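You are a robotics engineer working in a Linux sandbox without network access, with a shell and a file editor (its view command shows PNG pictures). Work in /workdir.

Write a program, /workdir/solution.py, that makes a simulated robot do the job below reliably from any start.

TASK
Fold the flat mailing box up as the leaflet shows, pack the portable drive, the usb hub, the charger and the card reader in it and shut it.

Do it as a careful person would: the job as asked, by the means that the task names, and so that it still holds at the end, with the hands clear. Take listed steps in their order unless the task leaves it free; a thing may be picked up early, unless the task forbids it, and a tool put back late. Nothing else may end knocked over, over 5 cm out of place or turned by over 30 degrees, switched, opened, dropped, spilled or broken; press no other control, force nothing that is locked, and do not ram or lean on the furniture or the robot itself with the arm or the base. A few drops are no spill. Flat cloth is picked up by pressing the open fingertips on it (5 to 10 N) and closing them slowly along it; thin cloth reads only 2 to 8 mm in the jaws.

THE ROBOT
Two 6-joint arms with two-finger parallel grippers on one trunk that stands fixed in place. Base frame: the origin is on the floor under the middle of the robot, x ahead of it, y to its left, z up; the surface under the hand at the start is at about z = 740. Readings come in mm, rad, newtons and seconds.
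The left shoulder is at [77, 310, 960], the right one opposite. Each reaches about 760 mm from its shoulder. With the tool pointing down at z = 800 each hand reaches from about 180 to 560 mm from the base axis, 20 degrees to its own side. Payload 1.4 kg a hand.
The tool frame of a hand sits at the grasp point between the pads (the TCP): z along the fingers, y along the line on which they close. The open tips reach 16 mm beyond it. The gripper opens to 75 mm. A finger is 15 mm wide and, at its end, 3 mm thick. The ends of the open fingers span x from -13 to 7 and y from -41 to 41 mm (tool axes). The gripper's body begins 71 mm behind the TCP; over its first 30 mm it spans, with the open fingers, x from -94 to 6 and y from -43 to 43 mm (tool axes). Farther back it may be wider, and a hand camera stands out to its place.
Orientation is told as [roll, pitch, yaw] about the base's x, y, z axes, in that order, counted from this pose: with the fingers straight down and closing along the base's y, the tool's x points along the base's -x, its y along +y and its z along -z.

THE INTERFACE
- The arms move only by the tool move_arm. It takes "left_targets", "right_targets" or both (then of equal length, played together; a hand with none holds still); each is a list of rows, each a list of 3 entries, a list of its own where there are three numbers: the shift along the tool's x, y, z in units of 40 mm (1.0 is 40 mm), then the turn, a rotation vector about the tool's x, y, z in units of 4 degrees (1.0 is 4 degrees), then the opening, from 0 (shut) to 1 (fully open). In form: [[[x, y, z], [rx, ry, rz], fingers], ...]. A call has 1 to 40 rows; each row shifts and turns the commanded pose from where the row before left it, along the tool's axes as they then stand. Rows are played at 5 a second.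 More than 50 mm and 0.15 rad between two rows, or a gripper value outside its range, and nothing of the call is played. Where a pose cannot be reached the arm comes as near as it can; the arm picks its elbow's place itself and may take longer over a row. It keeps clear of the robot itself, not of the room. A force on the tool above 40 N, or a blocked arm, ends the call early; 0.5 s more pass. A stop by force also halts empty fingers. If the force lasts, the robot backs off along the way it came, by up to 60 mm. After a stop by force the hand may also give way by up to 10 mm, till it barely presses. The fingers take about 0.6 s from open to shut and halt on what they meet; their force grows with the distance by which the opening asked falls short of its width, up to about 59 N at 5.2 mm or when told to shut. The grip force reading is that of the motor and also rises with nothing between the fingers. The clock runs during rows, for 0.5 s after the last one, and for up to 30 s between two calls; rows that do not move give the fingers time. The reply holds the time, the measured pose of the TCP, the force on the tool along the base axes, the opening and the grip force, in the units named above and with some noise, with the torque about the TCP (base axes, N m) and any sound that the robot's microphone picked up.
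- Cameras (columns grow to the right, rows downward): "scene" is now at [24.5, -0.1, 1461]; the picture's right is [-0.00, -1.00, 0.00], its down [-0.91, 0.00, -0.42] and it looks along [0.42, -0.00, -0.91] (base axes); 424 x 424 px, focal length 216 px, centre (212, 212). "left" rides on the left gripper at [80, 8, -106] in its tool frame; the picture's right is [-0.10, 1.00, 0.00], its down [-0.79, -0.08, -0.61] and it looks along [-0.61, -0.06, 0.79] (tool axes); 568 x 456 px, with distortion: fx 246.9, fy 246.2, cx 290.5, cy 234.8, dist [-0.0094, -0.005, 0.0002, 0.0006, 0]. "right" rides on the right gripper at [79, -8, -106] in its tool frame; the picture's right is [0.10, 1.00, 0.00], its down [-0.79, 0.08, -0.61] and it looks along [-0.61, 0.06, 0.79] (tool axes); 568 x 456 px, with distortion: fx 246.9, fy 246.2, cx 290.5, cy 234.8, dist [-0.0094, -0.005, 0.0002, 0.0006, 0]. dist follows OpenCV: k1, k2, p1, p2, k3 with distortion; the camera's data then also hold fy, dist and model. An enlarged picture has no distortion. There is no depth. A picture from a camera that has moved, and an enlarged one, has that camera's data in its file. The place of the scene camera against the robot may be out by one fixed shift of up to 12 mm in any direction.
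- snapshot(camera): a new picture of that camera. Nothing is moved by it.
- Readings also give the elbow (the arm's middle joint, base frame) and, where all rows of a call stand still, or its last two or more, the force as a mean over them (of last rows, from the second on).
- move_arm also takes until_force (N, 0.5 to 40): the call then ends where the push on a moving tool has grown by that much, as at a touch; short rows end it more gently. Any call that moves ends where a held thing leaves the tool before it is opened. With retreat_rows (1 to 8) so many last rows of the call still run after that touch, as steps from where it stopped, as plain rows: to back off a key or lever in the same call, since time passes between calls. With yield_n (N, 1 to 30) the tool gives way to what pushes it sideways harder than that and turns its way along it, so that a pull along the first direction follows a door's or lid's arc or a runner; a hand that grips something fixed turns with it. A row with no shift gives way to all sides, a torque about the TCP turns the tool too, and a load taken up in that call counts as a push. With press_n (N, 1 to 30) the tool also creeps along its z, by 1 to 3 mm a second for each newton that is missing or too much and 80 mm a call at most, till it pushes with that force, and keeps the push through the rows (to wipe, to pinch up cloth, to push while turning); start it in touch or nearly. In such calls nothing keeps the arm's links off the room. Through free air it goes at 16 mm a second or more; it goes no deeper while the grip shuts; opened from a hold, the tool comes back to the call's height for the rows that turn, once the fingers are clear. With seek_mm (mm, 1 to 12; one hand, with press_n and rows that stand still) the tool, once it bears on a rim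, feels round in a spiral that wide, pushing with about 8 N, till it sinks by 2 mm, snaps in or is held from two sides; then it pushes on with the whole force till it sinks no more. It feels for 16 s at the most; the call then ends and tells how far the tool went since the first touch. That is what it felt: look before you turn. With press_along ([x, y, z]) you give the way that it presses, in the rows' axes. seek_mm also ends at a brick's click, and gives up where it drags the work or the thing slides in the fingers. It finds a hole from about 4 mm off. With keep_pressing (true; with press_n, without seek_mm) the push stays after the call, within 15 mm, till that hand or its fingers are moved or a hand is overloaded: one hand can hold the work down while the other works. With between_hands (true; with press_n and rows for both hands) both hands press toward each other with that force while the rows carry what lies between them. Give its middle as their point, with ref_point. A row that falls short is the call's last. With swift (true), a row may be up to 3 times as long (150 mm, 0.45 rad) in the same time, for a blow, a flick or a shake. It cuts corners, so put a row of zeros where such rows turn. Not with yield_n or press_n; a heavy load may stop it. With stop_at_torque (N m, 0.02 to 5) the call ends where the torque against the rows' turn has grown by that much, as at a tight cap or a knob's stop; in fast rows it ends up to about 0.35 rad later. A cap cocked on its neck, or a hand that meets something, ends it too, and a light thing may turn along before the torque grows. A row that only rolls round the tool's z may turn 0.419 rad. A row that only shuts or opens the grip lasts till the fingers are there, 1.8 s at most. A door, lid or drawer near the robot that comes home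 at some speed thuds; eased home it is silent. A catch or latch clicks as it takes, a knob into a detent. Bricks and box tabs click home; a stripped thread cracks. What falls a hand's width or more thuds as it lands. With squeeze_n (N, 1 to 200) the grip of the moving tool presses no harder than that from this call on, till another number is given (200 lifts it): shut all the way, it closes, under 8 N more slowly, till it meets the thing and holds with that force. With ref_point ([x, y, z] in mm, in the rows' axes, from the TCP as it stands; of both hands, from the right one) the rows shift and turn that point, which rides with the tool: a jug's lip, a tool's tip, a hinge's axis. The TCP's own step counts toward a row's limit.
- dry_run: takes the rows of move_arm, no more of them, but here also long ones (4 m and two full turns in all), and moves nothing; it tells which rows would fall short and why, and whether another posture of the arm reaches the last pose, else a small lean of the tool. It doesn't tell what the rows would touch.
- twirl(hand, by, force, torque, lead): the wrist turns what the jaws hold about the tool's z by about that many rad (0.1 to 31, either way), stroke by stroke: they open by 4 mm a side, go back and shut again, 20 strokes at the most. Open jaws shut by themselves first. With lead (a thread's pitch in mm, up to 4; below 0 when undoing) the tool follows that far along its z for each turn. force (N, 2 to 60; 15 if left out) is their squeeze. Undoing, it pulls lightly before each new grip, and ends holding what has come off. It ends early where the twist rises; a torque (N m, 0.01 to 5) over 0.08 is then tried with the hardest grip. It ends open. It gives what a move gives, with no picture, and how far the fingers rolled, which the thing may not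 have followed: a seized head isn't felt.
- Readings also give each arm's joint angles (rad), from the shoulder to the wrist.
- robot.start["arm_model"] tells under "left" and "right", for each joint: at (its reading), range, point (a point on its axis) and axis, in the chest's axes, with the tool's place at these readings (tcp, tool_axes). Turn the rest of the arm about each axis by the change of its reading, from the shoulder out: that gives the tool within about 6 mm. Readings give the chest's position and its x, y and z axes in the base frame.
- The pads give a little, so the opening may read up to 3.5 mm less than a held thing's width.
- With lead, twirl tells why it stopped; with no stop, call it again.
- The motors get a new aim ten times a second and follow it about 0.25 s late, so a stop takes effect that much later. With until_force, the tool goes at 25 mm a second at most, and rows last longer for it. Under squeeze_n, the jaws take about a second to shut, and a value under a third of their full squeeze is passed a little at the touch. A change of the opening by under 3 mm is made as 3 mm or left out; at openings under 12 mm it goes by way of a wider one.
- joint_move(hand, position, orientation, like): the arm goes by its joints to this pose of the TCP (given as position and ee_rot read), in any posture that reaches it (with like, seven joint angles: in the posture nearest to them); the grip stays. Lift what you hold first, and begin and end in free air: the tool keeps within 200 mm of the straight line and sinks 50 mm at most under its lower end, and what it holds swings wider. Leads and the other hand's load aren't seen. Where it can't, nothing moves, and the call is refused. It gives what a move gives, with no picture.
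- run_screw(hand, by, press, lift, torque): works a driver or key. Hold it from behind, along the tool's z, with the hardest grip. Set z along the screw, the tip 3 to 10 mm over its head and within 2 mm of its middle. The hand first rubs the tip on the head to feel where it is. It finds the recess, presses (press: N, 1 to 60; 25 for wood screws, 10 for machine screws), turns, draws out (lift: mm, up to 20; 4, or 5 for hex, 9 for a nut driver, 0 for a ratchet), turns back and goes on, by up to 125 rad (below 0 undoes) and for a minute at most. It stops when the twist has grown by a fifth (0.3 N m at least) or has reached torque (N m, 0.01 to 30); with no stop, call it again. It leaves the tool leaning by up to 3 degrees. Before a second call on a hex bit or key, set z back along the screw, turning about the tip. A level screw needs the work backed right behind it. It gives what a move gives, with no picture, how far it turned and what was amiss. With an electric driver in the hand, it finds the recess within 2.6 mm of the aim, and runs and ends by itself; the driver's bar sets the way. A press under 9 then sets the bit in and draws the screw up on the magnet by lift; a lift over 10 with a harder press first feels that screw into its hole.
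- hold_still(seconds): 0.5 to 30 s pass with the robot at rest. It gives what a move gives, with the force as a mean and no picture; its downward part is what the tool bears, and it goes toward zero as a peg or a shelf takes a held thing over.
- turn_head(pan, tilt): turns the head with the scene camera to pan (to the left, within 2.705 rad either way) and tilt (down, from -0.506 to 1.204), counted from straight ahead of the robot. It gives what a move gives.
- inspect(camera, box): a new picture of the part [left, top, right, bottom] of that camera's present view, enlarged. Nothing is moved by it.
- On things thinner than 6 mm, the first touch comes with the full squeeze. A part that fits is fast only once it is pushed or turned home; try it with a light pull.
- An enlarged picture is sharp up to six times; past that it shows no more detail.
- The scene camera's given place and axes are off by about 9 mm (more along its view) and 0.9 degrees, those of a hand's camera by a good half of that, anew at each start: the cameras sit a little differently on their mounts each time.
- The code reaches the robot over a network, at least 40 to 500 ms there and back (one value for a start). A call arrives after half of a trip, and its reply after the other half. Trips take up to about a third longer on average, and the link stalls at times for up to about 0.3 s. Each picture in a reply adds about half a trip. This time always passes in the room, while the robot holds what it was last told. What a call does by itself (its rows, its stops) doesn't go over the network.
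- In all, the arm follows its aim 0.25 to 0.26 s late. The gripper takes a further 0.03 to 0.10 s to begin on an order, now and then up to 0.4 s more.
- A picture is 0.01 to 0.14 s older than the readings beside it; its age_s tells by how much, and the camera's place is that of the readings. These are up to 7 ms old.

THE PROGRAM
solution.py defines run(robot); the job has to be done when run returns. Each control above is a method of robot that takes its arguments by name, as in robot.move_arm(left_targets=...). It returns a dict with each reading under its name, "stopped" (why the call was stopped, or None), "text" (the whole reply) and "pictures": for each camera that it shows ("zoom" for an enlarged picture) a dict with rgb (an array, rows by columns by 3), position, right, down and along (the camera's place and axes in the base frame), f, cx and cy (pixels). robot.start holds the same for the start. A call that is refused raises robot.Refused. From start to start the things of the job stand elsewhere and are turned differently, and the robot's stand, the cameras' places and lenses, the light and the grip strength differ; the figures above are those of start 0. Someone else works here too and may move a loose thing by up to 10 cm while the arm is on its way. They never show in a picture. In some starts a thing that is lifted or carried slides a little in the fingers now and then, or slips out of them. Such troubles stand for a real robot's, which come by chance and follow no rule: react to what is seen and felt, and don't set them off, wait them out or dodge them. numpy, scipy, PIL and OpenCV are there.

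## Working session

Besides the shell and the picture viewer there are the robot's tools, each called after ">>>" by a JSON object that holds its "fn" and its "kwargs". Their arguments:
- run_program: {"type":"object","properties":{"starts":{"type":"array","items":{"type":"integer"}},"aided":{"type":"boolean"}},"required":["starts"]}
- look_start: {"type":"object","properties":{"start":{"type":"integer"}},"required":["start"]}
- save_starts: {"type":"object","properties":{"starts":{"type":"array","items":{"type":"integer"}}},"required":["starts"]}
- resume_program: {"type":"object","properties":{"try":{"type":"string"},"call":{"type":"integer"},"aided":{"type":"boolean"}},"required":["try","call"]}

Start 0 reads:
t: 0.0
left_position: [274.5, 447.4, 1012.3]
left_ee_rot: [0.007, 0.009, 0.004]
left_wrist_force: [-0.5, -0.2, -0.2]
left_wrist_torque: [0.01, 0.03, 0.0]
left_opening: 75.0
left_finger_force: 0.0
left_joint angles: [-0.515, 0.108, 0.0, 1.585, 1.454, 1.581, -0.511]
left_elbow: [101.8, 323.9, 1221.8]
right_position: [306.7, -129.7, 989.5]
right_ee_rot: [0.005, 0.0, 0.002]
right_wrist_force: [0.0, 0.9, -0.1]
right_wrist_torque: [-0.02, 0.02, 0.0]
right_opening: 75.0
right_finger_force: 0.0
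right_joint angles: [0.529, 0.248, 0.0, 1.508, 1.384, 1.566, 0.527]
right_elbow: [133.1, -256.9, 1215.9]
chest position: [-0.0, 0.1, 960.1]
chest axes: [[1.0, -0.0004, 0.0], [0.0004, 1.0, 0.0], [0.0, 0.0, 1.0]]
head pan, tilt: [0.0, 1.141]
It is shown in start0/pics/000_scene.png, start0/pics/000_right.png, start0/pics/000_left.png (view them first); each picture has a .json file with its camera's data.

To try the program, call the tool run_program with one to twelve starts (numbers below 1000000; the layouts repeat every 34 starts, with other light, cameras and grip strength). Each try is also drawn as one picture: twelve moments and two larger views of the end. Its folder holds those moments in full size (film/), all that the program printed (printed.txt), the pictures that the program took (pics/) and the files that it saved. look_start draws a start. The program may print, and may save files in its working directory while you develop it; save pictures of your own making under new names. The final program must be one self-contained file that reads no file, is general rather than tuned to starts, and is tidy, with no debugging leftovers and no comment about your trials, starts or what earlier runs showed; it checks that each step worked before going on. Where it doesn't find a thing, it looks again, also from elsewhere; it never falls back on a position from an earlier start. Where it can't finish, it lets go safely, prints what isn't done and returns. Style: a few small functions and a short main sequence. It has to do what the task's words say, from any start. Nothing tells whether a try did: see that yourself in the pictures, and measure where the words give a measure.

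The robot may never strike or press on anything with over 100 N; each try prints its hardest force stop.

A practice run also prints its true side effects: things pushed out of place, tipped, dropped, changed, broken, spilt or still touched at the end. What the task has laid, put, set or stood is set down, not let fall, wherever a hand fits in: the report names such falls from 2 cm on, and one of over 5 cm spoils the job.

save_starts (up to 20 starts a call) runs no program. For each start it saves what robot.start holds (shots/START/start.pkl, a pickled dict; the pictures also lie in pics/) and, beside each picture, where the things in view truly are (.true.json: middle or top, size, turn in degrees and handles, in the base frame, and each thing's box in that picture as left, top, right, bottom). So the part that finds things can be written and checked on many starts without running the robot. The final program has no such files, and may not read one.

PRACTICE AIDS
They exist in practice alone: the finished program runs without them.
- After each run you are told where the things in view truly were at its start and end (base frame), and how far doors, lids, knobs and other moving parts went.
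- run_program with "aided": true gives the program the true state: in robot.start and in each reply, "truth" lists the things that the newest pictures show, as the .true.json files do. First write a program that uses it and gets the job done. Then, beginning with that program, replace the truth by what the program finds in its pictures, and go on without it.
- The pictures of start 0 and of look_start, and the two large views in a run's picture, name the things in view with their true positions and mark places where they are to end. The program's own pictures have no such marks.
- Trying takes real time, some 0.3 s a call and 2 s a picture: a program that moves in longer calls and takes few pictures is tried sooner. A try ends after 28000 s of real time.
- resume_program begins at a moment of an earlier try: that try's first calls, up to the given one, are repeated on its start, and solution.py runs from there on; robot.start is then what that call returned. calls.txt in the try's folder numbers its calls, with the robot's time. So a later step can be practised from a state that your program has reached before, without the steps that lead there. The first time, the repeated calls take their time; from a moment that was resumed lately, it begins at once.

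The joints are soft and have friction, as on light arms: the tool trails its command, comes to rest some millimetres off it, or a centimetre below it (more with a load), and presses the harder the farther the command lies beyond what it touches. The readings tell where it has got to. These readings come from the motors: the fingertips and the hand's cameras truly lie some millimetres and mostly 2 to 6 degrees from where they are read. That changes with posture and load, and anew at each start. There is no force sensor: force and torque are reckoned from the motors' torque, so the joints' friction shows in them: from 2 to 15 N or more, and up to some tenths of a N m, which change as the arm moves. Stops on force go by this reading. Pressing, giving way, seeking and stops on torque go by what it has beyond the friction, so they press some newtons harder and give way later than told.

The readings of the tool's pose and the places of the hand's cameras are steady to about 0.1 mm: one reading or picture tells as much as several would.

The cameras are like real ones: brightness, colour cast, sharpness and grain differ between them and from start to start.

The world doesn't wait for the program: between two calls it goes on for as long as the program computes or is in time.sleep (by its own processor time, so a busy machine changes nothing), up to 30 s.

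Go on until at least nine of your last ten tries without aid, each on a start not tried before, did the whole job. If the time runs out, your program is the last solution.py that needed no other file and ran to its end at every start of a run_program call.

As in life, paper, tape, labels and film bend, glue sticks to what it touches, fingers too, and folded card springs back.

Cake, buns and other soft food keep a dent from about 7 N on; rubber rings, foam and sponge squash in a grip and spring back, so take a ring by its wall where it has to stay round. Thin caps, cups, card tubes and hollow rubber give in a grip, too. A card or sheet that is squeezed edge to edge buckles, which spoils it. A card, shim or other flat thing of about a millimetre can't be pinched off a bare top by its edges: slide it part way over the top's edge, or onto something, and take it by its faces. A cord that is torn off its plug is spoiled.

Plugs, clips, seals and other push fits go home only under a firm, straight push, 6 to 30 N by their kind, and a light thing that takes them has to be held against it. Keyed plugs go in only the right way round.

```bash
cd /workdir && ls -laR . | head -50 && cat start0/pics/*.json && nproc && free -g && python3 -c "import cv2, scipy, numpy; print(cv2.__version__, scipy.__version__, numpy.__version__)"
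```

```text
.:
total 16
drwxr-xr-x  4 agent agent 4096 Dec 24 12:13 .
drwxr-xr-x 22 root  root  4096 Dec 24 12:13 ..
drwxr-xr-x  2 agent agent 4096 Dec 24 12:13 pics
drwxr-xr-x  3 agent agent 4096 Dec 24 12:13 start0

./pics:
total 8
drwxr-xr-x 2 agent agent 4096 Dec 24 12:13 .
drwxr-xr-x 4 agent agent 4096 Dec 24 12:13 ..

./start0:
total 12
drwxr-xr-x 3 agent agent 4096 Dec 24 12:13 .
drwxr-xr-x 4 agent agent 4096 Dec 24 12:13 ..
drwxr-xr-x 2 agent agent 4096 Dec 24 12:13 pics

./start0/pics:
total 904
drwxr-xr-x 2 agent agent   4096 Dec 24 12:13 .
drwxr-xr-x 3 agent agent   4096 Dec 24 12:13 ..
-rw-r--r-- 1 agent agent    274 Jan  1  1970 000_left.json
-rw-r--r-- 1 agent agent 312436 Jan  1  1970 000_left.png
-rw-r--r-- 1 agent agent    274 Jan  1  1970 000_right.json
-rw-r--r-- 1 agent agent 325976 Jan  1  1970 000_right.png
-rw-r--r-- 1 agent agent    192 Jan  1  1970 000_scene.json
-rw-r--r-- 1 agent agent 258288 Jan  1  1970 000_scene.png
{"position": [195.5, 453.7, 1119.6], "right": [0.0949, 0.9955, 0.0035], "down": [0.7932, -0.0777, 0.604], "along": [0.6015, -0.0545, -0.7969], "f": 246.9, "cx": 290.5, "cy": 234.8, "fy": 246.2, "dist": [-0.0094, -0.005, 0.0002, 0.0006, 0], "model": "radial", "age_s": 0.102}{"position": [227.1, -137.4, 1095.9], "right": [-0.099, 0.9951, 0.0041], "down": [0.7876, 0.0758, 0.6114], "along": [0.6082, 0.0638, -0.7913], "f": 246.9, "cx": 290.5, "cy": 234.8, "fy": 246.2, "dist": [-0.0094, -0.005, 0.0002, 0.0006, 0], "model": "radial", "age_s": 0.085}{"position": [24.5, -0.1, 1461.0], "right": [-0.0006, -1.0, 0.0], "down": [-0.9095, 0.0005, -0.4158], "along": [0.4158, -0.0002, -0.9095], "f": 215.6, "cx": 212.0, "cy": 212.0, "age_s": 0.086}2
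               total        used        free      shared  buff/cache   available
Mem:               3           0           3           0           0           3
Swap:              0           0           0
4.12.0 1.16.1 2.3.5
```

View /workdir/start0/pics/000_scene.png

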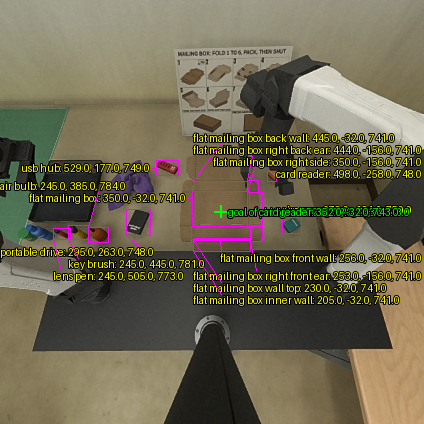

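View /workdir/start0/pics/000_right.png

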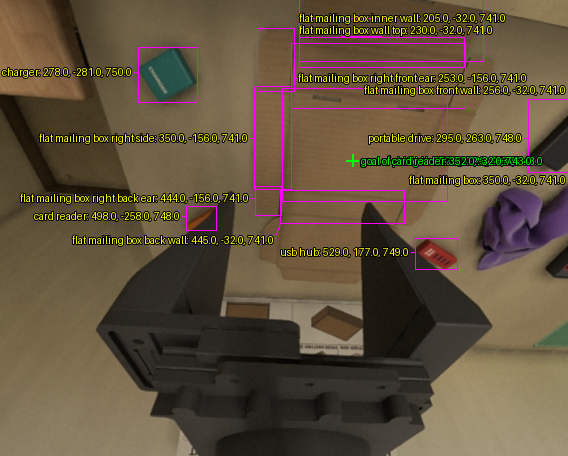

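View /workdir/start0/pics/000_left.png

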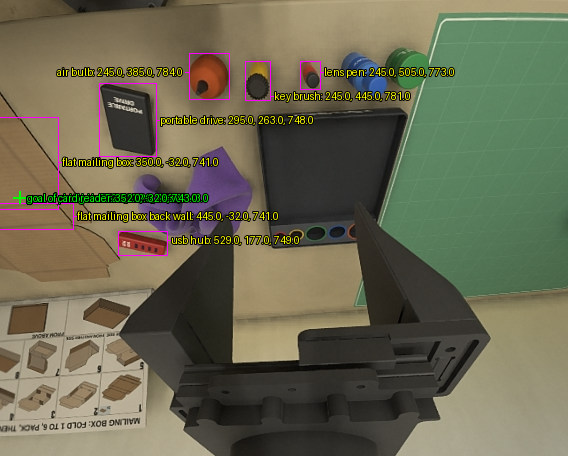

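>>> {"fn": "save_starts", "kwargs": {"starts": [0,1,2,3,4,5,6,7,8,9,10,11,12,13,14,15,16,17,18,19]}}

```text
shots/0: start.pkl, pics/000_scene.true.json, pics/000_right.true.json, pics/000_left.true.json
shots/1: start.pkl, pics/000_scene.true.json, pics/000_right.true.json, pics/000_left.true.json
shots/2: start.pkl, pics/000_scene.true.json, pics/000_right.true.json, pics/000_left.true.json
shots/3: start.pkl, pics/000_scene.true.json, pics/000_right.true.json, pics/000_left.true.json
shots/4: start.pkl, pics/000_scene.true.json, pics/000_right.true.json, pics/000_left.true.json
shots/5: start.pkl, pics/000_scene.true.json, pics/000_right.true.json, pics/000_left.true.json
shots/6: start.pkl, pics/000_scene.true.json, pics/000_right.true.json, pics/000_left.true.json
shots/7: start.pkl, pics/000_scene.true.json, pics/000_right.true.json, pics/000_left.true.json
shots/8: start.pkl, pics/000_scene.true.json, pics/000_right.true.json, pics/000_left.true.json
shots/9: start.pkl, pics/000_scene.true.json, pics/000_right.true.json, pics/000_left.true.json
shots/10: start.pkl, pics/000_scene.true.json, pics/000_right.true.json, pics/000_left.true.json
shots/11: start.pkl, pics/000_scene.true.json, pics/000_right.true.json, pics/000_left.true.json
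shots/12: start.pkl, pics/000_scene.true.json, pics/000_right.true.json, pics/000_left.true.json
shots/13: start.pkl, pics/000_scene.true.json, pics/000_right.true.json, pics/000_left.true.json
shots/14: start.pkl, pics/000_scene.true.json, pics/000_right.true.json, pics/000_left.true.json
shots/15: start.pkl, pics/000_scene.true.json, pics/000_right.true.json, pics/000_left.true.json
shots/16: start.pkl, pics/000_scene.true.json, pics/000_right.true.json, pics/000_left.true.json
shots/17: start.pkl, pics/000_scene.true.json, pics/000_right.true.json, pics/000_left.true.json
shots/18: start.pkl, pics/000_scene.true.json, pics/000_right.true.json, pics/000_left.true.json
shots/19: start.pkl, pics/000_scene.true.json, pics/000_right.true.json, pics/000_left.true.json
```

```bash
cd /workdir && cat > solution.py <<'EOF'
import numpy as np, pickle
def run(robot):
    s = robot.start
    print({k:(v if k not in ('pictures',) else list(v)) for k,v in s.items()})
    print([a for a in dir(robot) if not a.startswith('_')])
    r = robot.move_arm(right_targets=[[[0,-1,0],[0,0,0],1]]*5)
    print(r['text'])
    print({k:(v if k not in ('pictures',) else list(v)) for k,v in r.items()})
    r = robot.inspect(camera='scene', box=[170,40,300,140])
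    print(r['text'])
    r = robot.inspect(camera='scene', box=[160,130,290,260])
    r = robot.turn_head(pan=0, tilt=0.7)
    r = robot.snapshot(camera='scene')
EOF
```

```text
(no output)
```

>>> {"fn": "run_program", "kwargs": {"starts": [0], "aided": true}}

```text
start 0: the program ran to its end; ended at 4 s after 5 calls; force stops 0; side effects: none; picture: runs/002_start0/film.png
truly, at the start (base frame, mm): flat mailing box middle [350.0, -32.0, 741.0], turned -90.0 degrees; portable drive middle [295.0, 263.0, 748.0], turned -107.0 degrees; flat mailing box inside top [352.0, -32.0, 743.0], turned -90.0 degrees; usb hub middle [529.0, 177.0, 749.0], turned -27.0 degrees; charger middle [278.0, -281.0, 750.0], turned 28.0 degrees; card reader middle [498.0, -258.0, 748.0], turned -143.0 degrees; key brush middle [245.0, 445.0, 781.0], turned -90.0 degrees; lens pen middle [245.0, 505.0, 773.0], turned -90.0 degrees; flat mailing box right side middle [350.0, -156.0, 741.0], turned to 0.0 degrees (shut 90.0, open 0.0); flat mailing box right front ear middle [253.0, -156.0, 741.0], turned to -0.0 degrees (shut 90.0, open 0.0); air bulb middle [245.0, 385.0, 784.0], turned -90.0 degrees; flat mailing box front wall middle [256.0, -32.0, 741.0], turned to -0.0 degrees (shut 90.0, open 0.0); flat mailing box wall top middle [230.0, -32.0, 741.0], turned to -0.0 degrees (shut 90.0, open 0.0); flat mailing box inner wall middle [205.0, -32.0, 741.0], turned to 0.0 degrees (shut 90.0, open 0.0); flat mailing box right back ear middle [444.0, -156.0, 741.0], turned to 0.0 degrees (shut 90.0, open 0.0); flat mailing box back wall middle [445.0, -32.0, 741.0], turned to -0.0 degrees (shut 90.0, open 0.0)
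truly, at the end (base frame, mm): flat mailing box middle [350.0, -32.0, 741.0], turned -90.0 degrees; portable drive middle [295.0, 263.0, 748.0], turned -107.0 degrees; flat mailing box inside top [352.0, -32.0, 743.0], turned -90.0 degrees; usb hub middle [529.0, 177.0, 749.0], turned -27.0 degrees; charger middle [278.0, -281.0, 750.0], turned 28.0 degrees; card reader middle [498.0, -258.0, 748.0], turned -143.0 degrees; key brush middle [245.0, 445.0, 781.0], turned -90.0 degrees; lens pen middle [245.0, 505.0, 773.0], turned -90.0 degrees; air bulb middle [245.0, 385.0, 784.0], turned -90.0 degrees; flat mailing box right side middle [350.0, -156.0, 741.0], turned to 0.0 degrees (shut 90.0, open 0.0); flat mailing box right front ear middle [253.0, -156.0, 741.0], turned to -0.0 degrees (shut 90.0, open 0.0); kit tray middle [426.0, 540.0, 753.0], turned -90.0 degrees; flat mailing box right back ear middle [444.0, -156.0, 741.0], turned to 0.0 degrees (shut 90.0, open 0.0); purple cloth middle [446.0, 296.0, 760.0], its own corners [[392.0, 222.0, 742.0], [460.0, 269.0, 741.0], [571.0, 291.0, 741.0], [341.0, 377.0, 741.0]], 31% lying open; flat mailing box right lid wing middle [536.0, -146.0, 741.0], turned to 0.0 degrees (shut 90.0, open 0.0); flat mailing box front wall middle [256.0, -32.0, 741.0], turned to -0.0 degrees (shut 90.0, open 0.0)
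truly, parts that move: flat mailing box right side turns from 90 (shut) to 0 (open) degrees: 0 at the start, 0 to 0 on the way, 0 at the end; flat mailing box right front ear turns from 90 (shut) to 0 (open) degrees: -0 at the start, -0 to -0 on the way, -0 at the end; flat mailing box front wall turns from 90 (shut) to 0 (open) degrees: -0 at the start, -0 to -0 on the way, -0 at the end; flat mailing box wall top turns from 90 (shut) to 0 (open) degrees: -0 at the start, -0 to -0 on the way, -0 at the end; flat mailing box inner wall turns from 90 (shut) to 0 (open) degrees: 0 at the start, 0 to 0 on the way, 0 at the end; flat mailing box right back ear turns from 90 (shut) to 0 (open) degrees: 0 at the start, 0 to 0 on the way, 0 at the end; flat mailing box back wall turns from 90 (shut) to 0 (open) degrees: -0 at the start, -0 to -0 on the way, -0 at the end; flat mailing box right lid wing turns from 90 (shut) to 0 (open) degrees: 0 at the start, 0 to 0 on the way, 0 at the end
ng box inside', 'top': [352.0, -32.0, 743.0], 'size': [176.0, 106.0], 'yaw': -90.0}, {'name': 'usb hub', 'centre': [529.0, 177.0, 749.0], 'size': [32.0, 86.0, 18.0], 'yaw': -27.0, 'tilt': 0, 'foot_top_z': [740.0, 758.0]}, {'name': 'charger', 'centre': [278.0, -281.0, 750.0], 'size': [40.0, 52.0, 20.0], 'yaw': 28.0, 'tilt': 0, 'foot_top_z': [740.0, 760.0]}, {'name': 'card reader', 'centre': [498.0, -258.0, 748.0], 'size': [40.0, 66.0, 16.0], 'yaw': -143.0, 'tilt': 0, 'foot_top_z': [740.0, 756.0]}, {'name': 'key brush', 'centre': [245.0, 445.0, 781.0], 'size': [24.0, 24.0, 83.0], 'yaw': -90.0, 'tilt': 0, 'foot_top_z': [740.0, 823.0]}, {'name': 'lens pen', 'centre': [245.0, 505.0, 773.0], 'size': [16.0, 16.0, 66.0], 'yaw': -90.0, 'tilt': 0, 'foot_top_z': [740.0, 806.0]}, {'name': 'air bulb',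 'centre': [245.0, 385.0, 784.0], 'size': [42.0, 42.0, 88.0], 'yaw': -90.0, 'tilt': 0, 'foot_top_z': [740.0, 828.0]}, {'name': 'flat mailing box right side', 'centre': [350.0, -156.0, 741.0], 'moves': 'turns', 'axis': [-1.0, 0.0, 0.0], 'pivot': [350.0, -133.0, 741.0], 'now': 0.0, 'shut_open': [90.0, 0.0]}, {'name': 'flat mailing box right front ear', 'centre': [253.0, -156.0, 741.0], 'handles': [[231.0, -151.0, 741.0]], 'moves': 'turns', 'axis': [0.0, 1.0, 0.0], 'pivot': [282.0, -156.0, 741.0], 'now': -0.0, 'shut_open': [90.0, 0.0]}, {'name': 'kit tray', 'centre': [426.0, 540.0, 753.0], 'size': [210.0, 258.0, 26.0], 'yaw': -90.0, 'tilt': 0, 'foot_top_z': [740.0, 766.0]}, {'name': 'flat mailing box right back ear', 'centre': [444.0, -156.0, 741.0], 'handles': [[463.0, -152.0, 741.0]], 'moves': 'turns', 'axis': [0.0, -1.0, 0.0], 'pivot': [418.0, -157.0, 741.0], 'now': 0.0, 'shut_open': [90.0, 0.0]}, {'name': 'purple cloth', 'centre': [446.0, 296.0, 760.0], 'corners': [[392.0, 222.0, 742.0], [571.0, 291.0, 741.0], [445.0, 407.0, 742.0], [341.0, 377.0, 741.0]], 'top_z': 803.0, 'own_corners': [[392.0, 222.0, 742.0], [460.0, 269.0, 741.0], [571.0, 291.0, 741.0], [341.0, 377.0, 741.0]], 'lies_open': 0.31}, {'name': 'flat mailing box right lid wing', 'centre': [536.0, -146.0, 741.0], 'handles': [[546.0, -158.0, 741.0]], 'moves': 'turns', 'axis': [-1.0, 0.0, 0.0], 'pivot': [533.0, -129.0, 741.0], 'now': 0.0, 'shut_open': [90.0, 0.0]}, {'name': 'flat mailing box front wall', 'centre': [256.0, -32.0, 741.0], 'moves': 'turns', 'axis': [0.0, 1.0, 0.0], 'pivot': [279.0, -32.0, 741.0], 'now': -0.0, 'shut_open': [90.0, 0.0]}], 'pictures': []}
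3.26 times; it has an f, cx and cy of its own
```

```bash
cd /workdir && ls -R runs | head -50; cat runs/002_start0/calls.txt; cat runs/002_start0/printed.txt | cut -c1-6000
```

```text
runs:
002_start0

runs/002_start0:
calls.txt
film
film.png
pics
printed.txt
solution.py

runs/002_start0/film:
00_0s.png
01_0s.png
02_0s.png
03_4s.png
04_4s.png
05_4s.png
06_4s.png
07_4s.png
08_4s.png
09_4s.png
10_4s.png
11_4s.png

runs/002_start0/pics:
000_left.json
000_left.png
000_right.json
000_right.png
000_scene.json
000_scene.png
002_zoom.json
002_zoom.png
003_zoom.json
003_zoom.png
005_scene.json
005_scene.png
1 1.7 s move_arm
2 1.9 s inspect
3 2.2 s inspect
4 3.8 s turn_head
5 4.0 s snapshot
{'stopped': None, 'text': 't: 0.0\nleft_position: [274.5, 447.4, 1012.3]\nleft_ee_rot: [0.007, 0.009, 0.004]\nleft_wrist_force: [-0.5, -0.2, -0.2]\nleft_wrist_torque: [0.01, 0.03, 0.0]\nleft_opening: 75.0\nleft_finger_force: 0.0\nleft_joint angles: [-0.515, 0.108, 0.0, 1.585, 1.454, 1.581, -0.511]\nleft_elbow: [101.8, 323.9, 1221.8]\nright_position: [306.7, -129.7, 989.5]\nright_ee_rot: [0.005, 0.0, 0.002]\nright_wrist_force: [0.0, 0.9, -0.1]\nright_wrist_torque: [-0.02, 0.02, 0.0]\nright_opening: 75.0\nright_finger_force: 0.0\nright_joint angles: [0.529, 0.248, 0.0, 1.508, 1.384, 1.566, 0.527]\nright_elbow: [133.1, -256.9, 1215.9]\nchest position: [-0.0, 0.1, 960.1]\nchest axes: [[1.0, -0.0004, 0.0], [0.0004, 1.0, 0.0], [0.0, 0.0, 1.0]]\nhead pan, tilt: [0.0, 1.141]', 't': 0.0, 'left_position': [274.5, 447.4, 1012.3], 'left_ee_rot': [0.007, 0.009, 0.004], 'left_wrist_force': [-0.5, -0.2, -0.2], 'left_wrist_torque': [0.01, 0.03, 0.0], 'left_opening': 75.0, 'left_finger_force': 0.0, 'left_joint angles': [-0.515, 0.108, 0.0, 1.585, 1.454, 1.581, -0.511], 'left_elbow': [101.8, 323.9, 1221.8],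 'right_position': [306.7, -129.7, 989.5], 'right_ee_rot': [0.005, 0.0, 0.002], 'right_wrist_force': [0.0, 0.9, -0.1], 'right_wrist_torque': [-0.02, 0.02, 0.0], 'right_opening': 75.0, 'right_finger_force': 0.0, 'right_joint angles': [0.529, 0.248, 0.0, 1.508, 1.384, 1.566, 0.527], 'right_elbow': [133.1, -256.9, 1215.9], 'chest position': [-0.0, 0.1, 960.1], 'chest axes': [[1.0, -0.0004, 0.0], [0.0004, 1.0, 0.0], [0.0, 0.0, 1.0]], 'head pan, tilt': [0.0, 1.141], 'truth': [{'name': 'flat mailing box', 'centre': [350.0, -32.0, 741.0], 'size': [203.0, 143.0, 3.0], 'yaw': -90.0, 'tilt': 0, 'foot_top_z': [740.0, 743.0]}, {'name': 'portable drive', 'centre': [295.0, 263.0, 748.0], 'size': [54.0, 84.0, 17.0], 'yaw': -107.0, 'tilt': 0, 'foot_top_z': [740.0, 757.0]}, {'name': 'flat mailing box inside', 'top': [352.0, -32.0, 743.0], 'size': [176.0, 106.0], 'yaw': -90.0}, {'name': 'usb hub', 'centre': [529.0, 177.0, 749.0], 'size': [32.0, 86.0, 18.0], 'yaw': -27.0, 'tilt': 0, 'foot_top_z': [740.0, 758.0]}, {'name': 'charger', 'centre': [278.0, -281.0, 750.0], 'size': [40.0, 52.0, 20.0], 'yaw': 28.0, 'tilt': 0, 'foot_top_z': [740.0, 760.0]}, {'name': 'card reader', 'centre': [498.0, -258.0, 748.0], 'size': [40.0, 66.0, 16.0], 'yaw': -143.0, 'tilt': 0, 'foot_top_z': [740.0, 756.0]}, {'name': 'key brush', 'centre': [245.0, 445.0, 781.0], 'size': [24.0, 24.0, 83.0], 'yaw': -90.0, 'tilt': 0, 'foot_top_z': [740.0, 823.0]}, {'name': 'lens pen', 'centre': [245.0, 505.0, 773.0], 'size': [16.0, 16.0, 66.0], 'yaw': -90.0, 'tilt': 0, 'foot_top_z': [740.0, 806.0]}, {'name': 'flat mailing box right side', 'centre': [350.0, -156.0, 741.0], 'moves': 'turns', 'axis': [-1.0, 0.0, 0.0], 'pivot': [350.0, -133.0, 741.0], 'now': 0.0, 'shut_open': [90.0, 0.0]}, {'name': 'flat mailing box right front ear',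 'centre': [253.0, -156.0, 741.0], 'handles': [[231.0, -151.0, 741.0]], 'moves': 'turns', 'axis': [0.0, 1.0, 0.0], 'pivot': [282.0, -156.0, 741.0], 'now': -0.0, 'shut_open': [90.0, 0.0]}, {'name': 'air bulb', 'centre': [245.0, 385.0, 784.0], 'size': [42.0, 42.0, 88.0], 'yaw': -90.0, 'tilt': 0, 'foot_top_z': [740.0, 828.0]}, {'name': 'flat mailing box front wall', 'centre': [256.0, -32.0, 741.0], 'moves': 'turns', 'axis': [0.0, 1.0, 0.0], 'pivot': [279.0, -32.0, 741.0], 'now': -0.0, 'shut_open': [90.0, 0.0]}, {'name': 'flat mailing box wall top', 'centre': [230.0, -32.0, 741.0], 'moves': 'turns', 'axis': [0.0, 1.0, 0.0], 'pivot': [234.0, -32.0, 741.0], 'now': -0.0, 'shut_open': [90.0, 0.0]}, {'name': 'flat mailing box inner wall', 'centre': [205.0, -32.0, 741.0], 'handles': [[191.0, -32.0, 741.0]], 'moves': 'turns', 'axis': [0.0, 1.0, 0.0], 'pivot': [227.0, -32.0, 741.0], 'now': 0.0, 'shut_open': [90.0, 0.0]}, {'name': 'flat mailing box right back ear', 'centre': [444.0, -156.0, 741.0], 'handles': [[463.0, -152.0, 741.0]], 'moves': 'turns', 'axis': [0.0, -1.0, 0.0], 'pivot': [418.0, -157.0, 741.0], 'now': 0.0, 'shut_open': [90.0, 0.0]}, {'name': 'flat mailing box back wall', 'centre': [445.0, -32.0, 741.0], 'moves': 'turns', 'axis': [0.0, -1.0, 0.0], 'pivot': [422.0, -32.0, 741.0], 'now': -0.0, 'shut_open': [90.0, 0.0]}], 'pictures': ['scene', 'right', 'left'], 'arm_model': {'left': {'at': [-0.51452, 0.10769, 0.0, 1.58458, 1.45438, 1.58074, -0.51103], 'range': [[-2.58309, 3.01942], [-1.53589, 2.05949], [0.0, 0.0], [0.03491, 3.05433], [-1.53589, 1.53589], [0.03491, 3.10669], [-2.05949, 2.05949]], 'point': [[60.0, 300.0, -40.9], [77.4, 309.8, 0.0], [77.4, 309.8, 0.0], [102.1, 323.8, 262.5], [320.1, 447.0, 292.4], [354.2, 466.3, 218.2], [319.5, 447.1, 183.1]], 'axis': [[0.0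, 0.0, -1.0], [-0.4921, 0.8705, 0.0], [0.0, 0.0, 0.0], [-0.4921, 0.8705, 0.0], [-0.4921, 0.8705, 0.0], [0.8705, 0.4921, -0.0051], [0.0093, -0.0061, 0.9999]], 'slides': [False, False, False, False, False, False, False], 'tcp': [274.3, 447.7, 52.5], 'tool_axes': [[-1.0, -0.0034, 0.0093], [-0.0033, 1.0, 0.0061], [-0.0093, 0.0061, -0.9999]]}, 'right': {'at': [0.52866, 0.24766, 0.0, 1.50866, 1.38317, 1.56573, 0.52639], 'range': [[-2.58309, 3.01942], [-1.53589, 2.05949], [0.0, 0.0], [0.03491, 3.05433], [-1.53589, 1.53589], [0.03491, 3.10669], [-2.05949, 2.05949]], 'point': [[60.0, -300.0, -40.9], [77.3, -289.9, 0.0], [77.3, -289.9, 0.0], [133.1, -257.3, 255.9], [350.6, -130.2, 269.7], [384.9, -110.3, 195.8], [350.7, -130.0, 160.4]], 'axis': [[0.0, 0.0, 1.0], [-0.5043, 0.8635, 0.0], [0.0, 0.0, 0.0], [-0.5043, 0.8635, 0.0], [-0.5043, 0.8635, 0.0], [-0.8635, -0.5043, -0.0021], [-0.0008, 0.0055, -1.0]], 'slides': [False, False, False, False, False, False, False], 'tcp': [306.6, -129.4, 29.5], 'tool_axes': [[-1.0, -0.0022, 0.0007], [-0.0021, 1.0, 0.0055], [-0.0008, 0.0055, -1.0]]}}}
['Refused', 'start']
t: 1.7
left_position: [274.4, 447.4, 1012.3]
left_ee_rot: [0.007, 0.009, 0.002]
left_wrist_force: [-0.2, 0.0, -0.1]
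left_wrist_torque: [-0.02, -0.01, -0.01]
left_opening: 75.0
left_finger_force: 0.1
left_joint angles: [-0.513, 0.108, 0.0, 1.585, 1.454, 1.581, -0.511]
left_elbow: [101.8, 323.9, 1221.8]
right_position: [306.1, -328.9, 986.9]
right_ee_rot: [0.002, 0.007, -0.002]
right_wrist_force: [0.0, -0.5, 0.1]
right_wrist_torque: [-0.01, -0.01, 0.01]
right_opening: 75.0
right_finger_force: 0.0
right_joint angles: [-0.099, 0.08, 0.0, 1.717, 1.353, 1.569, -0.099]
right_elbow: [101.0, -304.0, 1223.2]
right joints allow a turn about the tool's z of: [2.269, -2.094]
chest position: [-0.0, 0.1, 960.1]
chest axes: [[1.0, 0.0, 0.0], [0.0, 1.0, 0.0], [0.0, 0.0, 1.0]]
head pan, tilt: [0.0, 1.141]
{'stopped': None, 'text': "t: 1.7\nleft_position: [274.4, 447.4, 1012.3]\nleft_ee_rot: [0.007, 0.009, 0.002]\nleft_wrist_force: [-0.2, 0.0, -0.1]\nleft_wrist_torque: [-0.02, -0.01, -0.01]\nleft_opening: 75.0\nleft_finger_force: 0.1\nleft_joint angles: [-0.513, 0.108, 0.0, 1.585, 1.454, 1.581, -0.511]\nleft_elbow: [101.8, 323.9, 1221.8]\nright_position: [306.1, -328.9, 986.9]\nright_ee_rot: [0.002, 0.007, -0.002]\nright_wrist_force: [0.0, -0.5, 0.1]\nright_wrist_torque: [-0.01, -0.01, 0.01]\nright_opening: 75.0\nright_finger_force: 0.0\nright_joint angles: [-0.099, 0.08, 0.0, 1.717, 1.353, 1.569, -0.099]\nright_elbow: [101.0, -304.0, 1223.2]\nright joints allow a turn about the tool's z of: [2.269, -2.094]\nchest position: [-0.0, 0.1, 960.1]\nchest axes: [[1.0, 0.0, 0.0], [0.0, 1.0, 0.0], [0.0, 0.0, 1.0]]\nhead pan, tilt: [0.0, 1.141]", 't': 1.7, 'left_position': [274.4, 447.4, 1012.3], 'left_ee_rot': [0.007, 0.009, 0.002], 'left_wrist_force': [-0.2, 0.0, -0.1], 'left_wrist_torque': [-0.02, -0.01, -0.01], 'left_opening': 75.0, 'left_finger_force': 0.1, 'left_joint angles': [-0.513, 0.108, 0.0, 1.585, 1.454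, 1.581, -0.511], 'left_elbow': [101.8, 323.9, 1221.8], 'right_position': [306.1, -328.9, 986.9], 'right_ee_rot': [0.002, 0.007, -0.002], 'right_wrist_force': [0.0, -0.5, 0.1], 'right_wrist_torque': [-0.01, -0.01, 0.01], 'right_opening': 75.0, 'right_finger_force': 0.0, 'right_joint angles': [-0.099, 0.08, 0.0, 1.717, 1.353, 1.569, -0.099], 'right_elbow': [101.0, -304.0, 1223.2], "right joints allow a turn about the tool's z of": [2.269, -2.094], 'chest position': [-0.0, 0.1, 960.1], 'chest axes': [[1.0, 0.0, 0.0], [0.0, 1.0, 0.0], [0.0, 0.0, 1.0]], 'head pan, tilt': [0.0, 1.141], 'truth': [{'name': 'flat mailing box', 'centre': [350.0, -32.0, 741.0], 'size': [203.0, 143.0, 3.0], 'yaw': -90.0, 'tilt': 0, 'foot_top_z': [740.0, 743.0]}, {'name': 'portable drive', 'centre': [295.0, 263.0, 748.0], 'size': [54.0, 84.0, 17.0], 'yaw': -107.0, 'tilt': 0, 'foot_top_z': [740.0, 757.0]}, {'name': 'flat mailing box inside', 'top': [352.0, -32.0, 743.0], 'size': [176.0, 106.0], 'yaw': -90.0}, {'name': 'usb hub', 'centre': [529.0, 177.0, 749.0], 'size': [32.0, 86.0, 18.0], 'yaw': -27.0, 'tilt': 0, 'foot_top_z': [740.0, 758.0]}, {'name': 'charger', 'centre': [278.0, -281.0, 750.0], 'size': [40.0, 52.0, 20.0], 'yaw': 28.0, 'tilt': 0, 'foot_top_z': [740.0, 760.0]}, {'name': 'card reader', 'centre': [498.0, -258.0, 748.0], 'size': [40.0, 66.0, 16.0], 'yaw': -143.0, 'tilt': 0, 'foot_top_z': [740.0, 756.0]}, {'name': 'key brush', 'centre': [245.0, 445.0, 781.0], 'size': [24.0, 24.0, 83.0], 'yaw': -90.0, 'tilt': 0, 'foot_top_z': [740.0, 823.0]}, {'name': 'lens pen', 'centre': [245.0, 505.0, 773.0], 'size': [16.0, 16.0, 66.0], 'yaw': -90.0, 'tilt': 0, 'foot_top_z': [740.0, 806.0]}, {'name': 'air bulb', 'centre': [245.0, 385.0, 784.0], 'size': [42.0, 42.0, 88.0], 'yaw': -90.0, 'tilt': 0, 'foot_top_z':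 [740.0, 828.0]}, {'name': 'flat mailing box right side', 'centre': [350.0, -156.0, 741.0], 'moves': 'turns', 'axis': [-1.0, 0.0, 0.0], 'pivot': [350.0, -133.0, 741.0], 'now': 0.0, 'shut_open': [90.0, 0.0]}, {'name': 'flat mailing box right front ear', 'centre': [253.0, -156.0, 741.0], 'handles': [[231.0, -151.0, 741.0]], 'moves': 'turns', 'axis': [0.0, 1.0, 0.0], 'pivot': [282.0, -156.0, 741.0], 'now': -0.0, 'shut_open': [90.0, 0.0]}, {'name': 'kit tray', 'centre': [426.0, 540.0, 753.0], 'size': [210.0, 258.0, 26.0], 'yaw': -90.0, 'tilt': 0, 'foot_top_z': [740.0, 766.0]}, {'name': 'flat mailing box right back ear', 'centre': [444.0, -156.0, 741.0], 'handles': [[463.0, -152.0, 741.0]], 'moves': 'turns', 'axis': [0.0, -1.0, 0.0], 'pivot': [418.0, -157.0, 741.0], 'now': 0.0, 'shut_open': [90.0, 0.0]}, {'name': 'purple cloth', 'centre': [446.0, 296.0, 760.0], 'corners': [[392.0, 222.0, 742.0], [571.0, 291.0, 741.0], [445.0, 407.0, 742.0], [341.0, 377.0, 741.0]], 'top_z': 803.0, 'own_corners': [[392.0, 222.0, 742.0], [460.0, 269.0, 741.0], [571.0, 291.0, 741.0], [341.0, 377.0, 741.0]], 'lies_open': 0.31}, {'name': 'flat mailing box right lid wing', 'centre': [536.0, -146.0, 741.0], 'handles': [[546.0, -158.0, 741.0]], 'moves': 'turns', 'axis': [-1.0, 0.0, 0.0], 'pivot': [533.0, -129.0, 741.0], 'now': 0.0, 'shut_open': [90.0, 0.0]}, {'name': 'flat mailing box front wall', 'centre': [256.0, -32.0, 741.0], 'moves': 'turns', 'axis': [0.0, 1.0, 0.0], 'pivot': [279.0, -32.0, 741.0], 'now': -0.0, 'shut_open': [90.0, 0.0]}], 'pictures': []}
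3.26 times; it has an f, cx and cy of its own
```

View /workdir/runs/002_start0/film.png

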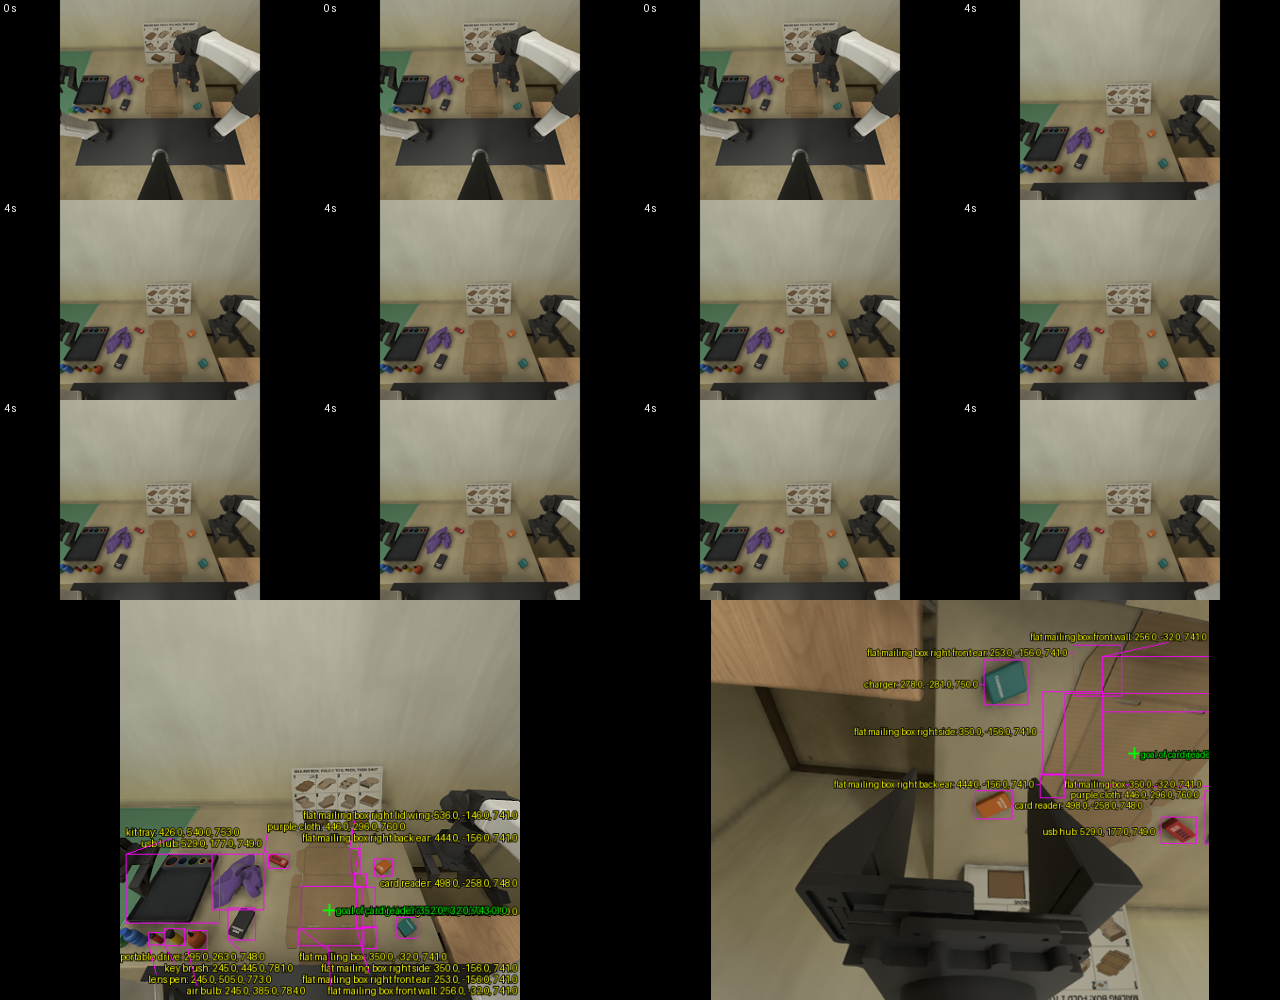

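```bash
cd /workdir && cat runs/002_start0/pics/002_zoom.json; python3 -c "
from PIL import Image
for n in ['002','003']:
    print(Image.open(f'runs/002_start0/pics/{n}_zoom.png').size)"
```

```text
{"position": [24.5, -0.1, 1461.0], "right": [-0.0002, -1.0, 0.0], "down": [-0.9095, 0.0002, -0.4158], "along": [0.4158, -0.0001, -0.9095], "f": 703.3, "cx": 137.0, "cy": 609.9, "age_s": 0.107}(424, 424)
(424, 424)
```

View /workdir/runs/002_start0/pics/002_zoom.png

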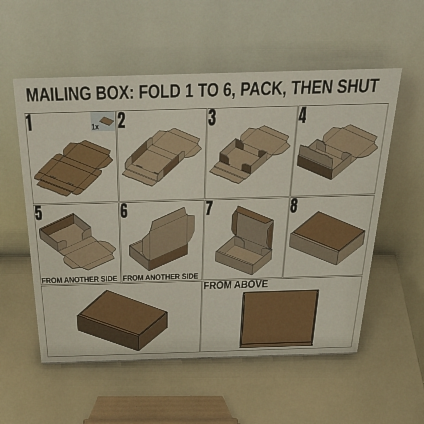

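View /workdir/runs/002_start0/pics/003_zoom.png

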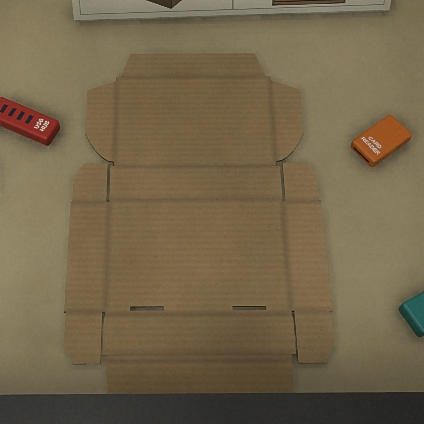

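```bash
cd /workdir && cat > solution.py <<'EOF'
import numpy as np, pickle, cv2
def run(robot):
    r = robot.move_arm(right_targets=[[[0,-1,0],[0,0,0],1]]*5)
    for box in ([176,56,216,96],[204,55,244,95],[230,54,270,94],[255,53,295,93],[176,82,216,122],[204,82,244,122],[230,82,270,122],[255,82,295,122],[190,100,240,150]):
        r = robot.inspect(camera='scene', box=box)
    # hand camera close to leaflet
    r = robot.move_arm(right_targets=[[[0,1,0],[0,0,0],1]]*6)
    r = robot.move_arm(right_targets=[[[0,0,0.5],[0,1,0],1]]*8)
    print(r['text'])
    robot.snapshot(camera='right')
EOF
```

```text
(no output)
```

>>> {"fn": "run_program", "kwargs": {"starts": [0]}}

```text
start 0: the program ran to its end; ended at 9 s after 13 calls; force stops 0; side effects: none; picture: runs/003_start0/film.png
truly, at the start (base frame, mm): flat mailing box middle [350.0, -32.0, 741.0], turned -90.0 degrees; portable drive middle [295.0, 263.0, 748.0], turned -107.0 degrees; flat mailing box inside top [352.0, -32.0, 743.0], turned -90.0 degrees; usb hub middle [529.0, 177.0, 749.0], turned -27.0 degrees; charger middle [278.0, -281.0, 750.0], turned 28.0 degrees; card reader middle [498.0, -258.0, 748.0], turned -143.0 degrees; key brush middle [245.0, 445.0, 781.0], turned -90.0 degrees; lens pen middle [245.0, 505.0, 773.0], turned -90.0 degrees; flat mailing box right side middle [350.0, -156.0, 741.0], turned to 0.0 degrees (shut 90.0, open 0.0); flat mailing box right front ear middle [253.0, -156.0, 741.0], turned to -0.0 degrees (shut 90.0, open 0.0); air bulb middle [245.0, 385.0, 784.0], turned -90.0 degrees; flat mailing box front wall middle [256.0, -32.0, 741.0], turned to -0.0 degrees (shut 90.0, open 0.0); flat mailing box wall top middle [230.0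, -32.0, 741.0], turned to -0.0 degrees (shut 90.0, open 0.0); flat mailing box inner wall middle [205.0, -32.0, 741.0], turned to 0.0 degrees (shut 90.0, open 0.0); flat mailing box right back ear middle [444.0, -156.0, 741.0], turned to 0.0 degrees (shut 90.0, open 0.0); flat mailing box back wall middle [445.0, -32.0, 741.0], turned to -0.0 degrees (shut 90.0, open 0.0)
truly, at the end (base frame, mm): flat mailing box middle [350.0, -32.0, 741.0], turned -90.0 degrees; portable drive middle [295.0, 263.0, 748.0], turned -107.0 degrees; flat mailing box inside top [352.0, -32.0, 743.0], turned -90.0 degrees; usb hub middle [529.0, 177.0, 749.0], turned -27.0 degrees; charger middle [278.0, -281.0, 750.0], turned 28.0 degrees; card reader middle [498.0, -258.0, 748.0], turned -143.0 degrees; flat mailing box front wall middle [256.0, -32.0, 741.0], turned to -0.0 degrees (shut 90.0, open 0.0); flat mailing box wall top middle [230.0, -32.0, 741.0], turned to -0.0 degrees (shut 90.0, open 0.0); flat mailing box right front ear middle [253.0, -156.0, 741.0], turned to -0.0 degrees (shut 90.0, open 0.0); flat mailing box inner wall middle [205.0, -32.0, 741.0], turned to 0.0 degrees (shut 90.0, open 0.0); flat mailing box right side middle [350.0, -156.0, 741.0], turned to 0.0 degrees (shut 90.0, open 0.0); flat mailing box left front ear middle [254.0, 92.0, 741.0], turned to -0.0 degrees (shut 90.0, open 0.0); flat mailing box back wall middle [445.0, -32.0, 741.0], turned to -0.0 degrees (shut 90.0, open 0.0); flat mailing box right back ear middle [444.0, -156.0, 741.0], turned to 0.0 degrees (shut 90.0, open 0.0); flat mailing box left side middle [351.0, 92.0, 741.0], turned to 0.0 degrees (shut 90.0, open 0.0); key brush middle [245.0, 445.0, 781.0], turned -90.0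 degrees
truly, parts that move: flat mailing box right side turns from 90 (shut) to 0 (open) degrees: 0 at the start, 0 to 0 on the way, 0 at the end; flat mailing box right front ear turns from 90 (shut) to 0 (open) degrees: -0 at the start, -0 to -0 on the way, -0 at the end; flat mailing box front wall turns from 90 (shut) to 0 (open) degrees: -0 at the start, -0 to -0 on the way, -0 at the end; flat mailing box wall top turns from 90 (shut) to 0 (open) degrees: -0 at the start, -0 to -0 on the way, -0 at the end; flat mailing box inner wall turns from 90 (shut) to 0 (open) degrees: 0 at the start, 0 to 0 on the way, 0 at the end; flat mailing box right back ear turns from 90 (shut) to 0 (open) degrees: 0 at the start, 0 to 0 on the way, 0 at the end; flat mailing box back wall turns from 90 (shut) to 0 (open) degrees: -0 at the start, -0 to -0 on the way, -0 at the end; flat mailing box right lid wing turns from 90 (shut) to 0 (open) degrees: 0 at the start, 0 to 0 on the way, 0 at the end
t: 8.6
left_position: [274.4, 447.4, 1012.3]
left_ee_rot: [0.007, 0.009, 0.002]
left_wrist_force: [0.4, -0.3, 0.1]
left_wrist_torque: [-0.02, 0.01, 0.0]
left_opening: 75.0
left_finger_force: 0.1
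left_joint angles: [-0.513, 0.108, 0.0, 1.585, 1.454, 1.581, -0.511]
left_elbow: [101.8, 323.9, 1221.8]
right_position: [269.2, -86.3, 839.8]
right_ee_rot: [0.002, 0.546, 0.001]
right_wrist_force: [-0.4, -0.5, 0.4]
right_wrist_torque: [-0.06, -0.03, 0.03]
right_opening: 75.0
right_finger_force: 0.0
right_joint angles: [0.571, 0.792, 0.0, 1.515, 1.307, 1.286, 0.499]
right_elbow: [235.0, -188.0, 1145.0]
right joints allow a turn about the tool's z of: [1.571, -2.618]
chest position: [-0.0, 0.1, 960.1]
chest axes: [[1.0, 0.0, 0.0], [0.0, 1.0, 0.0], [0.0, 0.0, 1.0]]
head pan, tilt: [0.0, 1.141]
```

```bash
cd /workdir && mkdir -p tmp && cat > mont.py <<'EOF'
import sys, cv2, numpy as np
def mont(files, out, cols=3, size=None):
    ims=[cv2.imread(f) if isinstance(f,str) else f for f in files]
    if size: ims=[cv2.resize(i,(size,int(size*i.shape[0]/i.shape[1])),interpolation=cv2.INTER_AREA if size<i.shape[1] else cv2.INTER_CUBIC) for i in ims]
    h=max(i.shape[0] for i in ims); w=max(i.shape[1] for i in ims)
    rows=(len(ims)+cols-1)//cols
    M=np.zeros((rows*h,cols*w,3),np.uint8)
    for k,i in enumerate(ims):
        r,c=divmod(k,cols); M[r*h:r*h+i.shape[0],c*w:c*w+i.shape[1]]=i
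        if isinstance(files[k],str):
            cv2.putText(M,files[k].split('/')[-1][:-4],(c*w+2,r*h+12),cv2.FONT_HERSHEY_SIMPLEX,0.45,(0,255,255),1)
    cv2.imwrite(out,M)
if __name__=='__main__':
    out=sys.argv[1]; cols=int(sys.argv[2]); size=int(sys.argv[3])
    mont(sys.argv[4:],out,cols,size or None)
EOF
ls runs/003_start0/pics; python3 mont.py tmp/a.png 4 380 runs/003_start0/pics/00[2-9]_zoom.png
```

```text
000_left.json
000_left.png
000_right.json
000_right.png
000_scene.json
000_scene.png
002_zoom.json
002_zoom.png
003_zoom.json
003_zoom.png
004_zoom.json
004_zoom.png
005_zoom.json
005_zoom.png
006_zoom.json
006_zoom.png
007_zoom.json
007_zoom.png
008_zoom.json
008_zoom.png
009_zoom.json
009_zoom.png
010_zoom.json
010_zoom.png
014_right.json
014_right.png
```

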